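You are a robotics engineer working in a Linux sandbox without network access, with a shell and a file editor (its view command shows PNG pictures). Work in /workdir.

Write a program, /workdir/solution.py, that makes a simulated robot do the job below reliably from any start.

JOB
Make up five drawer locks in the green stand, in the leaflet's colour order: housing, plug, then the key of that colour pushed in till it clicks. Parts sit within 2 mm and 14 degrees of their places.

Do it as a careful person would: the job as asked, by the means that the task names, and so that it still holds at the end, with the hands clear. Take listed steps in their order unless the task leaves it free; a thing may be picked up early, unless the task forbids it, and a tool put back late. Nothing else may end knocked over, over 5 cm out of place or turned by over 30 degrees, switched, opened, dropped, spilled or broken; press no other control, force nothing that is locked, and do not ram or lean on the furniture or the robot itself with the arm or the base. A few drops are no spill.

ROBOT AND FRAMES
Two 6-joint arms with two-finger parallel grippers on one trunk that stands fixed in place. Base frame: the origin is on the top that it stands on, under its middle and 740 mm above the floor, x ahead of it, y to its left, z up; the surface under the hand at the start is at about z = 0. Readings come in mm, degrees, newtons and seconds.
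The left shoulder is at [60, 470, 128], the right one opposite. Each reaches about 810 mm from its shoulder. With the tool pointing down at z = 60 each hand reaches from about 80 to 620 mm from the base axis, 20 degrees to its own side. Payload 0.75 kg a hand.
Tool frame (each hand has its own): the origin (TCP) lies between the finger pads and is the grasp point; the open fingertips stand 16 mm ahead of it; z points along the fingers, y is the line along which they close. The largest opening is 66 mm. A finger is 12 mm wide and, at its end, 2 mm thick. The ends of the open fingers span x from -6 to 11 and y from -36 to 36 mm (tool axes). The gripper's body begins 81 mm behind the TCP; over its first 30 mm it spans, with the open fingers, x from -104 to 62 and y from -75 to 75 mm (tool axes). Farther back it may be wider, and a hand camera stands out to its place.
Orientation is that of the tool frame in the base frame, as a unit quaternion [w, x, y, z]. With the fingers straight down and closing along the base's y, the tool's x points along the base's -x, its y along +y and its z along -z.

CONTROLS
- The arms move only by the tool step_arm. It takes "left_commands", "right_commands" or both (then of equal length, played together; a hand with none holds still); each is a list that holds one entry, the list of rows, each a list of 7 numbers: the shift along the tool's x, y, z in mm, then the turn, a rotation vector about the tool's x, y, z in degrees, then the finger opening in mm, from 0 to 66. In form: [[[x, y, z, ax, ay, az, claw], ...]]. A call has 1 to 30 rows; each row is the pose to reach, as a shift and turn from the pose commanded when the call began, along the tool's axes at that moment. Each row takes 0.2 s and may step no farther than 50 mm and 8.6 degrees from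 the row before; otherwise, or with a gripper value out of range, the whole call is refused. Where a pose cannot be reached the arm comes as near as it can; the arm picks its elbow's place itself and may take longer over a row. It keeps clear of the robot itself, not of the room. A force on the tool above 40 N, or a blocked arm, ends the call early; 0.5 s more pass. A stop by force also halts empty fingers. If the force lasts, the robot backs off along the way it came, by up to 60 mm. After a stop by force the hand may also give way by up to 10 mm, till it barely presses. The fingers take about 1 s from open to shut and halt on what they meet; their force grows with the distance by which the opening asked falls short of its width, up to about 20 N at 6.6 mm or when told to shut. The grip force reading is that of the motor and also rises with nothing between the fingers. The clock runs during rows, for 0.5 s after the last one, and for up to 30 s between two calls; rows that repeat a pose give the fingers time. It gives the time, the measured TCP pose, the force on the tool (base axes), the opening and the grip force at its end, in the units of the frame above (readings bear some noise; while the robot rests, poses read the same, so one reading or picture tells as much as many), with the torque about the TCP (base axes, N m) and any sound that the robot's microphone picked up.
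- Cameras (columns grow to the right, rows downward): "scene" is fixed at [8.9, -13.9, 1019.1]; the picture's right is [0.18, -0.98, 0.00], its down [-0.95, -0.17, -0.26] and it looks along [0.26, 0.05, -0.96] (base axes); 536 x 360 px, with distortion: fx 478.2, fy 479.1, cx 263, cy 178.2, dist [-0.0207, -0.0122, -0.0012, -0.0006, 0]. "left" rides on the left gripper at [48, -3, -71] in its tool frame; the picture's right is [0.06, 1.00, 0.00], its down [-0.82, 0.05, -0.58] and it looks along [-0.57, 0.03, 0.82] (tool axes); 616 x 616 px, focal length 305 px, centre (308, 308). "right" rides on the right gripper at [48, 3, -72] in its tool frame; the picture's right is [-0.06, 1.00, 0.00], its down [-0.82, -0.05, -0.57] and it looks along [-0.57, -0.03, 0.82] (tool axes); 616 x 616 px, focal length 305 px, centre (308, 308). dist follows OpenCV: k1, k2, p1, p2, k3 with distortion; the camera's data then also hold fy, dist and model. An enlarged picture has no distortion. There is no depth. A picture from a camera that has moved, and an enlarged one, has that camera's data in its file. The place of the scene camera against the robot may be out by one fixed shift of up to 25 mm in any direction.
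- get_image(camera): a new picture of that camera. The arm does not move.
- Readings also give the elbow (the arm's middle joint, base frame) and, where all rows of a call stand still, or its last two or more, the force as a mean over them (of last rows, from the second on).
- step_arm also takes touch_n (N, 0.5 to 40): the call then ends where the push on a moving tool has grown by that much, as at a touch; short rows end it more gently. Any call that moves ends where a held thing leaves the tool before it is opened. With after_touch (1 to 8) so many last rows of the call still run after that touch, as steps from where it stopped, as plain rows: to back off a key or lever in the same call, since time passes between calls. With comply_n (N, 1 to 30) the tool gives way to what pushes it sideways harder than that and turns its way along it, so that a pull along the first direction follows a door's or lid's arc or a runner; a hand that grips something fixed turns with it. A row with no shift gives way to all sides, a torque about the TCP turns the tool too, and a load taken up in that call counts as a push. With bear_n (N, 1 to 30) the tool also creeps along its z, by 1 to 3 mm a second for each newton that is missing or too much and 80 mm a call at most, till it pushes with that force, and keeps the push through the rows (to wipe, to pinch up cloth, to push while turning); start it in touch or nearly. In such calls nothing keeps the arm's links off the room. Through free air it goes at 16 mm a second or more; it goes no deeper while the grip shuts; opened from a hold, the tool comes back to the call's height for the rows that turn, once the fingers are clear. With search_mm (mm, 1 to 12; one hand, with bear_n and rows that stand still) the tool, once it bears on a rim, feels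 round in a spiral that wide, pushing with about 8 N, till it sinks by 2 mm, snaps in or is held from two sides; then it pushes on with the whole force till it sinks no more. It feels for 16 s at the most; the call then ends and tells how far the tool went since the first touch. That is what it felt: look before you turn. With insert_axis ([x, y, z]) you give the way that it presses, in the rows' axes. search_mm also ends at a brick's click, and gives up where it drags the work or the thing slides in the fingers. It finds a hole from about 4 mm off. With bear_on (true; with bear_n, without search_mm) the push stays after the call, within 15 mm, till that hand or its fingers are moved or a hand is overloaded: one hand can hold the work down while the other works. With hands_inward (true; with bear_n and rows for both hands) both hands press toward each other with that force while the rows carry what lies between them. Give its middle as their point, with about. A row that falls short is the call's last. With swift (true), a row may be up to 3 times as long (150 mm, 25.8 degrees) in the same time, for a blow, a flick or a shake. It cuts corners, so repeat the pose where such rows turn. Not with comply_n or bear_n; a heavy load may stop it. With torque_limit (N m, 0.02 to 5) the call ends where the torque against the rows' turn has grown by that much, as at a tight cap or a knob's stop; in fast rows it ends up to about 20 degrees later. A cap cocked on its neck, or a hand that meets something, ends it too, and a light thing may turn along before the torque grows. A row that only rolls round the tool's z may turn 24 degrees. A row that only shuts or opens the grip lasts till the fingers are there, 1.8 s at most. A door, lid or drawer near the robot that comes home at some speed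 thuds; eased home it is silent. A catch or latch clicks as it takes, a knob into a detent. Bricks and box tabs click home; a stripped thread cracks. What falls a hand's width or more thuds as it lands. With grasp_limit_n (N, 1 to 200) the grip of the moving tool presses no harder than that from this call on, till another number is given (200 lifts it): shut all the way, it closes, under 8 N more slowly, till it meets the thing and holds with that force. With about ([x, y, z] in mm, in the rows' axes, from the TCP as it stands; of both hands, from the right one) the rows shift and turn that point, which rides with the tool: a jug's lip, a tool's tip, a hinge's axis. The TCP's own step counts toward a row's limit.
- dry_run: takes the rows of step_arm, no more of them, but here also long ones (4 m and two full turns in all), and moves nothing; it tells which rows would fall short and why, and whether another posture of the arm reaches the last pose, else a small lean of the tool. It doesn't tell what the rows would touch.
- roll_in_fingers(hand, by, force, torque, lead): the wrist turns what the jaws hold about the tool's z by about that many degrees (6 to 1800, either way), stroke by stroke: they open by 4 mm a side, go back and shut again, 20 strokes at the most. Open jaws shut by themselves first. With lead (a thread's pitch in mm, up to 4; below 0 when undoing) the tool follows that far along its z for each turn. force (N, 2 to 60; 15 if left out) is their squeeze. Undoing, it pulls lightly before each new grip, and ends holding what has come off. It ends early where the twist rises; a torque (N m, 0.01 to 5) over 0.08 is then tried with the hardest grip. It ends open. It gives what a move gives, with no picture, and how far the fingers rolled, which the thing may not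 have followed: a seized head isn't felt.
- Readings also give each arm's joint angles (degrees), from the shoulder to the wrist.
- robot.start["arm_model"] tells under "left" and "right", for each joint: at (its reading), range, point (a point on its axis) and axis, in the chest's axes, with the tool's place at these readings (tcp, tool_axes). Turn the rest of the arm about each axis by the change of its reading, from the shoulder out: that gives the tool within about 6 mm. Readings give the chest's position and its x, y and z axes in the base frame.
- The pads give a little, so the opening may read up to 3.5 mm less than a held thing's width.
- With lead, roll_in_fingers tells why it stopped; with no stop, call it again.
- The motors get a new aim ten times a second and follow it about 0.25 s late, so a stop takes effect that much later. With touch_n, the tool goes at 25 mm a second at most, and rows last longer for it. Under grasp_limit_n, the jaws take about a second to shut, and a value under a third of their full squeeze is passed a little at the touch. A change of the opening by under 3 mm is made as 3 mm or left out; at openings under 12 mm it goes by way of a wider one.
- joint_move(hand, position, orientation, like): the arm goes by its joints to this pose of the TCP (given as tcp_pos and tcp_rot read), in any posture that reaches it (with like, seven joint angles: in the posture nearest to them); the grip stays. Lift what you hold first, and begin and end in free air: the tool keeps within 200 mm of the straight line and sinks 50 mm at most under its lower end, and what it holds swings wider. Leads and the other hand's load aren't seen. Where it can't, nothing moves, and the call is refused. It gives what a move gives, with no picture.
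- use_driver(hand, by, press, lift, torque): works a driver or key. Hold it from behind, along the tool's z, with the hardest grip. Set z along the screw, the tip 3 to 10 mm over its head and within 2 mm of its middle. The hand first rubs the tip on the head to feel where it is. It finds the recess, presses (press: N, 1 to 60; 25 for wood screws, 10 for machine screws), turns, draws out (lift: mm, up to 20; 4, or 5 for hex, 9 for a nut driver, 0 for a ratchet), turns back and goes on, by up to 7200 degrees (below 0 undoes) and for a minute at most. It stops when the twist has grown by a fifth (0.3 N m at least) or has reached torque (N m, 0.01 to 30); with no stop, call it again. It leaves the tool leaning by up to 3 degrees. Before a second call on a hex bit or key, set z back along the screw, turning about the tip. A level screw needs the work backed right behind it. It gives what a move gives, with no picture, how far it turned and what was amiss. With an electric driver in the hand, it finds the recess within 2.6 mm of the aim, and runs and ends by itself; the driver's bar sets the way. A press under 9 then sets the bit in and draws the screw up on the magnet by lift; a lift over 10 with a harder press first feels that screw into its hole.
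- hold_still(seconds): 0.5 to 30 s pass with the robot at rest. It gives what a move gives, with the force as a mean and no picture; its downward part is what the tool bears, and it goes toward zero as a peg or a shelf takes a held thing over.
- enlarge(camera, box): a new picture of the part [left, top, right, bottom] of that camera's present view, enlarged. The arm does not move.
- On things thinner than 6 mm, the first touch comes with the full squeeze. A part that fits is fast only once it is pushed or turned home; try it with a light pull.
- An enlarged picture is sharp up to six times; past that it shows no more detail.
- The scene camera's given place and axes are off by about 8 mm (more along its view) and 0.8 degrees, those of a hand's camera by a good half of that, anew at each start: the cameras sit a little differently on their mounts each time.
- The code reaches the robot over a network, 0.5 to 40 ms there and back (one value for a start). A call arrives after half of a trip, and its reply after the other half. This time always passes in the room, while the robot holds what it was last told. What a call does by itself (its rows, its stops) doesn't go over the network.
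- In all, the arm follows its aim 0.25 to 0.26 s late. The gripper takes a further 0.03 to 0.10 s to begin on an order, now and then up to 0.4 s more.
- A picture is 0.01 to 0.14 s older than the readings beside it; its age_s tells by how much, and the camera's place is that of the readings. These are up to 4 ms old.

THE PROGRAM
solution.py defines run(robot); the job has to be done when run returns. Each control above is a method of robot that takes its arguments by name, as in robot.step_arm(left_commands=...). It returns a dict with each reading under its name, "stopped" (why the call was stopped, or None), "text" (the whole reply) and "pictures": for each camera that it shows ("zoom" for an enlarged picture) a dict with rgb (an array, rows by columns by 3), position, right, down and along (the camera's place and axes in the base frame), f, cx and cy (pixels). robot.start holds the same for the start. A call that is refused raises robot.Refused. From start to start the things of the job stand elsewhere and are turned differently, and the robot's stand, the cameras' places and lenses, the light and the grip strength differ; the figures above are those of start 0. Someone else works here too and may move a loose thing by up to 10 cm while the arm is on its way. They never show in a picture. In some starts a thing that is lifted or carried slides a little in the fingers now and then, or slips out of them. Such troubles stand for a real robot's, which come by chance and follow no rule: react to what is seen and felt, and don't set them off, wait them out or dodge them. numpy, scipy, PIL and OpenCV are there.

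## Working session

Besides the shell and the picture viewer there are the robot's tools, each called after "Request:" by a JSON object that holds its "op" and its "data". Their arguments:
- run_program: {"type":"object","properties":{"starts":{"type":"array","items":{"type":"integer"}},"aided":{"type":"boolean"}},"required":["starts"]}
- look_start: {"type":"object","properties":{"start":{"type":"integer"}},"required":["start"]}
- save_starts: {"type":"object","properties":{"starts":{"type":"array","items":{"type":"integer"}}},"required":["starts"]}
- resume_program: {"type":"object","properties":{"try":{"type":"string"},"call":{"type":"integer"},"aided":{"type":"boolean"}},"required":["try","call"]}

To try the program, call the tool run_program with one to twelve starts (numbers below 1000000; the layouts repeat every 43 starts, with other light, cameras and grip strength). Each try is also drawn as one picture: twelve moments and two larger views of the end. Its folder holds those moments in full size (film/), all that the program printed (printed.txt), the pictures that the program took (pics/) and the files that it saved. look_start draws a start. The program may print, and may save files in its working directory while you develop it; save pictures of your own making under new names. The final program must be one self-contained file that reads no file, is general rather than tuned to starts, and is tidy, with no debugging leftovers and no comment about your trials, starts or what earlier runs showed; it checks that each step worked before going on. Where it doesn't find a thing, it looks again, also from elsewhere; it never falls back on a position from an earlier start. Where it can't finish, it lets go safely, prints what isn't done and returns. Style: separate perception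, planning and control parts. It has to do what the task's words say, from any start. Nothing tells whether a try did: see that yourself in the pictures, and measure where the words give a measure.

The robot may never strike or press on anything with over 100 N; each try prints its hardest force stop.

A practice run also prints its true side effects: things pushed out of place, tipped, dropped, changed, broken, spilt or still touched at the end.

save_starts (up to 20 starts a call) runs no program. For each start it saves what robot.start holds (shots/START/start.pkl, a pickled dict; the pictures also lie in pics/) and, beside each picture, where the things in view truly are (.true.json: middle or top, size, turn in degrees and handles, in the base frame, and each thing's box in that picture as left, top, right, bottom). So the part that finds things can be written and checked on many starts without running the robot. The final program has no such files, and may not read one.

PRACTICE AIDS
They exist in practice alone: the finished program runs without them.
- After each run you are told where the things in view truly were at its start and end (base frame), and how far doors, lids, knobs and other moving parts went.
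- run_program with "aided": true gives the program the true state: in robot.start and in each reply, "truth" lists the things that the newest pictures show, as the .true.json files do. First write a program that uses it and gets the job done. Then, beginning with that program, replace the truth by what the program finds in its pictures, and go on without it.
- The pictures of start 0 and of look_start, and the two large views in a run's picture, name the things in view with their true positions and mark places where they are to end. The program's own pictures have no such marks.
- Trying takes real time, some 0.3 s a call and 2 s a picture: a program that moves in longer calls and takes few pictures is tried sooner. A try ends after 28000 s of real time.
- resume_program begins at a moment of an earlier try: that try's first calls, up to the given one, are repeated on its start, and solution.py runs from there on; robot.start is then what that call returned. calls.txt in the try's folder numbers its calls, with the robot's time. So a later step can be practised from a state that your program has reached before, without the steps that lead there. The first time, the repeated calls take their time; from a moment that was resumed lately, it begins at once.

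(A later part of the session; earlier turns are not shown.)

```bash
cd /workdir; ls; wc -l dev/src/*
```

```text
dev
pics
runs
shots
solution.py
start0
view
   138 dev/src/00_head.py
    60 dev/src/10_shapes.py
   285 dev/src/20_vision.py
   193 dev/src/25_models.py
   143 dev/src/27_kinds.py
   102 dev/src/30_calib.py
   380 dev/src/35_find.py
   101 dev/src/40_kin.py
   221 dev/src/45_plan.py
   207 dev/src/50_arm.py
   228 dev/src/60_scout.py
   338 dev/src/70_job.py
  2396 total
```

```bash
cd /workdir; cat dev/build.py; cat dev/src/00_head.py dev/src/70_job.py
```

```text
import sys,glob,re
final='--final' in sys.argv
extra=[a for a in sys.argv[1:] if a.endswith('.py')]
src=''.join(open(f).read() for f in sorted(glob.glob('dev/src/*.py')))
for f in extra: src+='\n'+open(f).read()
if final: src=''.join(l for l in src.splitlines(True) if not l.rstrip().endswith('#DBG'))
else: src+=open('dev/logwrap.py').read()
src=re.sub(r'\n{4,}','\n\n\n',src)
open('solution.py','w').write(src.rstrip()+'\n')
compile(src,'solution.py','exec')
from contextlib import suppress
from itertools import cycle

import numpy as np
import cv2
from scipy.optimize import linear_sum_assignment
from scipy.spatial.transform import Rotation

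# ---------------------------------------------------------------- geometry

EX, EY, EZ = np.eye(3)
DOWN = np.diag([-1.0, 1.0, -1.0])


def unit(v):
    v = np.asarray(v, float)
    return v / np.maximum(np.linalg.norm(v, axis=-1, keepdims=True), 1e-9)


def turn(vector):
    """Rotation matrices of rotation vectors in degrees."""
    vector = np.radians(np.asarray(vector, float))
    if vector.ndim == 1:
        return cv2.Rodrigues(vector)[0]
    return Rotation.from_rotvec(vector.reshape(-1, 3)).as_matrix().reshape(*vector.shape, 3)


def about(axis, angles):
    return turn(np.multiply.outer(angles, axis))


def angle_about(axis, a, b):
    """The turn round an axis, in degrees, that takes the direction a to b."""
    return np.degrees(np.arctan2(np.cross(a, b) @ axis, (a * b).sum(-1) - (a @ axis) * (b @ axis)))


def apply(matrix, vector):
    return (matrix @ vector[..., None])[..., 0]


def flipped(matrix):
    return np.swapaxes(matrix, -1, -2)


def turn_of(matrix):
    """Rotation vector, in degrees, of a rotation matrix."""
    return Rotation.from_matrix(matrix).as_rotvec(degrees=True)


def wrap(angle, period=360.0):
    return (angle + period / 2) % period - period / 2


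class Pose:
    """A rigid frame, or an array of them: origin p and axes R (as columns)."""

    def __init__(self, p=(0, 0, 0), R=np.eye(3)):
        self.p, self.R = np.array(p, float), np.array(R, float)
        if self.p.shape != self.R.shape[:-1]:
            self.p, self.R = self.p + 0 * self.R[..., 0], self.R + 0 * self.p[..., None]

    @staticmethod
    def join(poses):
        return Pose(np.vstack([pose.p.reshape(-1, 3) for pose in poses]), np.vstack([pose.R.reshape(-1, 3, 3) for pose in poses]))

    def __getitem__(self, index):
        return Pose(self.p[index], self.R[index])

    def __len__(self):
        return len(self.p)

    def __bool__(self):
        return True

    def __mul__(self, other):
        return Pose(self.p + apply(self.R, other.p), self.R @ other.R)

    def __call__(self, points):
        points = np.asarray(points, float)
        return points @ flipped(self.R) + (self.p if points.ndim == 1 else self.p[..., None, :])

    def inv(self):
        return Pose(-apply(flipped(self.R), self.p), flipped(self.R))

    def shifted(self, shift):
        return Pose(self.p + shift, self.R)

    def nudged(self, step):
        """Shifted by step[:3] and turned about its origin by step[3:], in the outer axes."""
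        return Pose(self.p + step[:3], turn(step[3:]) @ self.R)

    def minus(self, other):
        return np.r_[self.p - other.p, turn_of(self.R @ other.R.T)]

    @property
    def yaw(self):
        return np.degrees(np.arctan2(self.R[..., 1, 0], self.R[..., 0, 0]))


def upright(x, y, z, yaw=0.0):
    return Pose((x, y, z), about(EZ, yaw))


def orthonormal(matrix):
    u, _, vt = np.linalg.svd(matrix)
    return u @ vt



def slant(direction):
    """Degrees by which a direction departs from straight up."""
    return np.degrees(np.arccos(np.clip(direction[..., 2], -1, 1)))


def level_grid(xs, ys):
    return np.stack([*np.meshgrid(xs, ys), np.zeros((len(ys), len(xs)))], -1).reshape(-1, 3)


def square_grid(span, step):
    return level_grid(*[np.arange(-span, span + step / 2, step)] * 2)


class Solid:
    """An obstacle: a box with these half sides, whose outline round its z axis is widened by a radius."""

    def __init__(self, pose, half, radius=0.0):
        self.pose, self.half, self.radius = pose, np.array(half, float), radius
        self.corners = pose((self.half + [radius, radius, 0]) * [(x, y, z) for x in (1, -1) for y in (1, -1) for z in (1, -1)])
        self.top = float(np.round(self.corners[:, 2].max()))

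    def distance(self, points):
        out = np.abs((points - self.pose.p) @ self.pose.R) - self.half
        side = np.hypot(*np.maximum(out[:, :2], 0).T) + np.minimum(out[:, :2].max(1), 0) - self.radius
        return np.hypot(np.maximum(side, 0), np.maximum(out[:, 2], 0)) + np.minimum(np.maximum(side, out[:, 2]), 0)


def block(pose, low, high):
    return Solid(pose * Pose(np.add(low, high) / 2), np.subtract(high, low) / 2)


# ---------------------------------------------------------------- control: handling the parts

# Shifts in mm, along the stand and across it, by which each new try at a hole differs from the measured place.
PECKS = [(0, 0), (0, 0), (0.45, 0), (-0.45, 0), (0, 0.6), (0, -0.6), (0.8, 0), (-0.8, 0), (0.4, 0.9), (-0.4, -0.9)]


class Carry:
    """One trip of one part: to its seat if the grasp allows that, else to a place where it can be taken better."""

    def __init__(self, scout, part, lock, shunned):
        self.scout, self.world, self.failures = scout, scout.world, len(shunned)
        self.part, self.kind, self.lock, self.shunned = part, part.kind, lock, shunned
        self.arm = self.plan = self.held = None
        self.entered, self.whereabouts = False, part.middle

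    def run(self):
        try:
            tool, pull = self.hover()
            if pull is not None:
                self.drag(tool, pull)
            elif tool is not None:
                self.take(tool)
                self.deliver()
        except SETBACKS:
            self.abandon()
            raise

    def decide(self, looks):
        """Arm and tool pose for a grasp; where none fits, or only an awkward one that has failed before, for a drag with its pull."""
        self.plan = Plan(self.world, self.scout.arms, self.part, self.lock)
        wishes = self.arm, 12.0 * looks, self.shunned
        cost, arm, tool = self.plan.pick(*wishes)
        note(pick=tool, cost=cost, side=arm.side, part=self.part.pose, kind=self.kind.name)  #DBG
        if not self.part.lock and (np.isinf(cost) or cost > 300 and self.failures > 1):
            drag_cost, *drag = self.plan.drag(*wishes)
            note(drag=drag[1], cost=drag_cost, side=drag[0].side, pull=drag[2])  #DBG
            if np.isfinite(drag_cost):
                return drag
        return (arm, tool, None) if np.isfinite(cost) else (None, None, None)

    def hover(self):
        """Brings a hand over the part and settles on a tool pose and a pull, in the light of what it sees from there."""
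        for looks in range(6):
            arm, tool, pull = self.decide(looks)
            if arm is None:
                if looks:
                    break
                self.arm = self.scout.view_from(self.part.middle, 150)
                if self.arm is None:
                    break
            elif arm is self.arm and np.abs(tool.shifted(HOVER * EZ).minus(arm.pose)).max() < 22:
                if arm.reaches(tool.shifted(-2 * EZ)):
                    return tool, pull
                note(barred=tool)  #DBG
                arm.widen_berth()
                self.shunned.append(tool.R)
                continue
            else:
                self.arm = arm
                self.scout.use(arm)
                arm.swing(arm.chain.reach(tool.shifted(HOVER * EZ)), self.world.solids(), claw=self.kind.opening)
            try:
                self.part = self.scout.inspect(self.arm, self.part)
            except Mishap:
                self.shunned.append(self.arm.pose.R)
                raise
            if self.part is None:
                return None, None
        raise Mishap(f"no grasp fits a {self.kind.name}")

    def drag(self, tool, pull):
        arm = self.arm
        self.shunned.append(tool.R)
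        arm.grip(0)
        arm.go(Pose(arm.pose.p, tool.R), tool.shifted(22 * EZ))
        arm.creep(tool.shifted(-12 * EZ), 3.0, 4.0, FINGERTIP)
        note(pressed=arm.pose.minus(tool), force=arm.force)  #DBG
        if arm.pose.p[2] > tool.p[2] + 6:
            raise Mishap(f"the way down to a {self.kind.name} is blocked")
        start = arm.pose
        for share in np.linspace(0.25, 1, 4):
            arm.go(start.shifted(share * pull + (arm.pose.p[2] - start.p[2] - 1.5 * (arm.force[2] < 7)) * EZ), step=4, pressing=True)
            note(dragged=arm.pose.minus(start), force=arm.force)  #DBG
            if np.linalg.norm(arm.force) > HARDEST_PUSH:
                break
        self.part.pose = self.part.pose.shifted((arm.pose.p - start.p) * [1, 1, 0])
        self.shunned.clear()
        self.lift_clear()

    def take(self, tool):
        arm, part, kind = self.arm, self.part, self.kind
        aside = self.plan.stand_off(arm, tool)
        arm.go(Pose(arm.pose.p, tool.R), tool.shifted(aside + 30 * EZ), claw=kind.opening)
        if not arm.creep(tool.shifted(aside + 14 * EZ), 8, 6, FINGERTIP):
            raise Mishap(f"the way down to a {kind.name} is blocked")
        pads = part.pose.inv()(tool(PADS))
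        fit = locate(arm.look(part.middle, 70), kind, part.pose, (1.2, 1.5, 2, 4), seated=bool(part.lock) or kind is KEY and part.standing)
        note(second=fit.pose, shift=fit.pose(pads) - part.pose(pads), score=fit.score, count=fit.count)  #DBG
        if fit.score < 0.3:
            raise Mishap(f"a {kind.name} is no longer where it was seen")
        tool = tool.shifted(np.clip(fit.pose(pads) - part.pose(pads), [-5, -5, -2.5], [5, 5, 2.5]))
        self.shunned.append(tool.R)
        arm.settle(tool.shifted(aside), 1.5)
        arm.creep(tool.shifted(aside + 0.3 * EZ), 4, 5, FINGERTIP)
        if arm.pose.p[2] > tool.p[2] + 4:
            raise Mishap(f"the way down to a {kind.name} is blocked")
        arm.relax()
        arm.settle(tool, 0.9)
        self.held = arm.pose.inv() * fit.pose
        note(grasp=arm.pose.minus(tool))  #DBG
        arm.grip(0)
        self.held = self.held.shifted(-self.held(pads)[1] * EY)
        if not kind.width - 9 < arm.width < kind.width + 4:
            raise Mishap(f"the fingers missed a {kind.name}")
        self.world.parts.remove(part)
        self.entered = kind is KEY and bool(part.lock) and (self.world.stand.inv() * fit.pose).p[2] < kind.seat + kind.entry - kind.lead
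        if not self.entered:
            arm.go(arm.pose.shifted(aside * (kind is not KEY) + 6 * EZ), arm.pose.shifted(aside * (kind is not KEY) + 25 * EZ), step=8)
            arm.rise(22)

    def look_at_held(self, centre=None, size=80):
        """Measures the part's pose in the fingers anew; gives the picture, with the part blanked out."""
        arm = self.arm
        view = arm.look((arm.pose * self.held)(self.kind.middle) if centre is None else centre, size)
        held = find_held(view, arm.pose, self.kind, self.held)
        if held is None:
            raise Mishap(f"the {self.kind.name} in the hand isn't clear to see")
        self.held = held
        view.hide((arm.pose * held)(self.kind.hull(1.5)))
        return view

    def bring(self, goal, height):
        """Carries the part to a height over a pose."""
        load = np.array([(*self.held(z * EZ), radius) for radius, top, bottom in self.kind.drums for z in np.linspace(top, bottom, 3)])
        self.arm.swing(self.arm.chain.reach((goal * self.held.inv()).shifted(height * EZ)), self.plan.solids, load)

    def deliver(self):
        if self.entered:
            return self.drive_home(self.world.stand * self.lock.seat(self.kind))
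        with suppress(Mishap):
            self.look_at_held()
        for _ in range(3):
            cost, goal, is_seat, planned = self.plan.place(self.arm, self.held)
            note(place=goal, cost=cost, is_seat=is_seat)  #DBG
            if not np.isfinite(cost):
                break
            before = self.held
            goal = goal * planned.inv() * before
            self.bring(goal, self.kind.entry + 22 if is_seat else 30)
            seat = self.measure(goal) if is_seat else self.look_at_held()
            if np.abs(self.held.minus(before)).max() < 6:
                return self.insert(seat) if is_seat else self.set_down(goal)
        raise Mishap(f"the {self.kind.name} sits badly in the fingers")

    def set_down(self, goal):
        arm, tool = self.arm, goal * self.held.inv()
        arm.go(tool.shifted(18 * EZ), tool.shifted(7 * EZ), step=8)
        arm.creep(tool.shifted(-4 * EZ), 2.0, 2.5)
        note(down=arm.pose.minus(tool))  #DBG
        if arm.pose.p[2] > tool.p[2] + 5:
            raise Mishap(f"something is in the way of the {self.kind.name}")
        self.part.pose, self.part.lock = (arm.pose * self.held).shifted((tool.p[2] - arm.pose.p[2]) * EZ), None
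        self.world.parts.append(self.part)
        self.shunned.clear()
        self.let_go()

    def let_go(self):
        if self.arm.holding:
            self.arm.relax()
            self.arm.grip(max(self.kind.opening, self.arm.width + OPENING_MARGIN))
        self.lift_clear()

    def lift_clear(self):
        self.arm.go(self.arm.pose.shifted(14 * EZ), step=7)
        self.arm.rise(HOVER - 12)

    def measure(self, seat):
        """Measures the part and the stand in one picture; gives the seat, turned like the one given."""
        tip = (self.arm.pose * self.held)(self.kind.tip)
        view = self.look_at_held((tip + seat(-self.kind.seat * EZ)) / 2 + 5 * EZ, 135)
        measured = self.scout.see_stand(view) * self.lock.seat(self.kind)
        return measured * upright(0, 0, 0, 180 * (measured.R[:, 0] @ seat.R[:, 0] < 0))

    def depth_in(self, seat):
        """How far the part's tip is below the rim of its lock."""
        return self.kind.rim(seat) - (self.arm.pose * self.held)(self.kind.tip)[2]

    def tool_for(self, seat, depth):
        """The tool's pose with the part's tip so deep in its lock; a tilt too small to matter is left as it is."""
        goal, now = seat.shifted((self.kind.entry - depth) * EZ), self.arm.pose * self.held
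        if np.abs(goal.minus(now)[3:]).max() > 1.2:
            return goal * self.held.inv()
        return self.arm.pose.shifted(goal(self.kind.tip) - now(self.kind.tip))

    def insert(self, seat):
        """Feels for the hole with light pecks, measuring anew before each."""
        arm, kind = self.arm, self.kind
        for dither in PECKS:
            arm.go(self.tool_for(seat, min(self.depth_in(seat), -15)), step=7)
            arm.creep(self.tool_for(seat, -7), 4.0, 3.0, self.held(kind.tip))
            seat = self.measure(seat)
            tool, tip = self.tool_for(seat.shifted(self.world.stand.R @ [*dither, 0]), kind.lead + 1), self.held(kind.tip)
            arm.settle(tool, 1.5, tip)
            arm.creep(tool, 2.0, 6.0 if kind is KEY else 3.0, tip)
            note(peck=-arm.miss(tool, tip), depth=self.depth_in(seat), kind=kind.name)  #DBG
            self.entered = self.depth_in(seat) > kind.lead - 1 and (kind is not KEY or arm.creep(tool.shifted(-7 * EZ), 6.0, 12))
            if self.entered:
                return self.drive_home(seat)
            arm.go(arm.pose.shifted((self.depth_in(seat) + 17) * EZ), step=7)
        raise Mishap(f"the {kind.name} doesn't go into the {self.lock.colour} lock")

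    def drive_home(self, seat):
        """Takes a part that has entered its lock the rest of the way: a key till it clicks, the others till they can drop in."""
        arm, kind = self.arm, self.kind
        tool = arm.pose.shifted((seat.p - (arm.pose * self.held).p)[2] * EZ)
        if kind is KEY:
            arm.clicked = False
            arm.creep(tool.shifted(5 * EZ), 6.0, 12, until=lambda: arm.clicked)
            arm.creep(tool.shifted(-7 * EZ), 2.5, 24, until=lambda: arm.clicked)
            self.lock.clicked, self.lock.pushes = self.lock.clicked or arm.clicked, self.lock.pushes + 1
        else:
            arm.creep(tool.shifted((clear_of_floor(kind.opening, tool, kind.rim(seat)) + 0.3) * EZ), 4.0, 5)
        note(driven=arm.pose.minus(tool))  #DBG
        self.let_go()
        self.scout.judge(arm.look(seat.p, 135), self.lock, kind)

    def abandon(self):
        """Lets go where it does no harm, and lifts the hand clear."""
        arm = self.arm
        if arm is None:
            return
        if arm.holding and not self.entered and self.part not in self.world.parts:
            with suppress(*SETBACKS):
                self.lay_aside()
        self.whereabouts = self.part.middle if self.held is None else arm.pose.p
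        if arm.pose.p[2] < 130 or arm.holding:
            self.let_go()

    def lay_aside(self):
        """Lowers what the hand holds onto a free place of the table, however it sits in the fingers."""
        arm = self.arm
        arm.rise(25)
        spots, room = free_spots(self.plan.solids)
        part = arm.pose * self.held
        goals = part.shifted(spots - [*part(self.kind.middle)[:2], part(self.kind.hull())[:, 2].min()])
        tools = goals * self.held.inv()
        costs = arm.chain.strain(arm.chain.reach(tools.shifted(30 * EZ))) + 0.1 * np.linalg.norm(tools.p - arm.pose.p, axis=1) - room
        costs += 100 * ~np.isfinite(hold_costs(arm, self.kind.opening, tools, 0.0, self.plan.solids, 20.0))
        tool = tools[costs.argmin()]
        self.bring(goals[costs.argmin()], 30)
        arm.creep(tool.shifted(-EZ * np.clip(tool(FINGERTIP)[2] - 3, 0, 15)), 4.0, 3)


# ---------------------------------------------------------------- control: the job

TRIES, MOST_SETBACKS, MOST_SURVEYS = 10, 40, 10


class Job:
    def __init__(self, robot):
        self.scout = Scout(robot)
        self.world = self.scout.world
        self.setbacks, self.troubles = 0, []

    def work(self):
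        for step in (self.scout.calibrate, self.scout.study_leaflet, self.scout.survey):
            if not any(self.attempt(step) for _ in range(3)):
                return
        for _ in range(2):
            for stage, kind in enumerate(KINDS):
                for lock in self.world.locks:
                    if len(lock.parts) == stage:
                        self.fit(kind, lock)

    def attempt(self, step, *arguments):
        """Tells whether a step went through."""
        try:
            step(*arguments)
        except SETBACKS as setback:
            self.setbacks += 1
            print(setback)
            note(mishap=str(setback))  #DBG
            isinstance(setback, Mishap) or __import__("traceback").print_exc()  #DBG
            return False
        return True

    def choose(self, kind, lock):
        """The part for a lock: the one stuck in it, else the one of its colour, or the housing that has given least trouble."""
        def liking(part):
            troubles = sum(np.linalg.norm(part.middle - place) < 15 for place in self.troubles)
            return bool(part.lock), part.support > FIRM_SUPPORT, -troubles, part.middle[1]

        return max((part for part in self.world.parts if part.kind is kind and part.lock in (None, lock)
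                    and (kind is HOUSING or part.colour == lock.colour)), key=liking, default=None)

    def fit(self, kind, lock):
        """Gets one part home, by as many trips as that takes."""
        shunned, part, searches = [], None, cycle((self.scout.survey, self.scout.look_under))
        for _ in range(TRIES):
            if kind in lock.parts or self.setbacks > MOST_SETBACKS:
                return
            part = part if part in self.world.parts else self.choose(kind, lock)
            if part is not None:
                carry = Carry(self.scout, part, lock, shunned)
                part = carry.part if self.attempt(carry.run) else self.recover(carry)
            elif self.scout.surveys < MOST_SURVEYS:
                self.attempt(next(searches))

    def recover(self, carry):
        """Looks at how things stand after a trip that went wrong."""
        scout, lock = self.scout, carry.lock
        self.troubles.append(carry.part.middle)
        if scout.stand_lost:
            self.attempt(scout.find_stand_again)
        if carry.part.lock or np.linalg.norm((carry.whereabouts - scout.stand(lock.seat(carry.kind).p))[:2]) < 60:
            self.attempt(scout.check, lock, carry.kind)
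        if carry.kind not in lock.parts and not any(part.lock is lock for part in self.world.parts):
            self.attempt(scout.look_round, carry.whereabouts)

    def undone(self):
        if not self.world.locks:
            return ["all five locks"]
        return [f"the {kind.name} of the {lock.colour} lock" for lock in self.world.locks for kind in KINDS if kind not in lock.parts]

    def leave(self):
        for arm in self.scout.arms:
            self.attempt(self.scout.park, arm)
        print("Not done: " + ", ".join(self.undone()) if self.undone() else "All five locks are made up.")


def run(robot):
    job = Job(robot)
    try:
        job.work()
    finally:
        job.leave()
```

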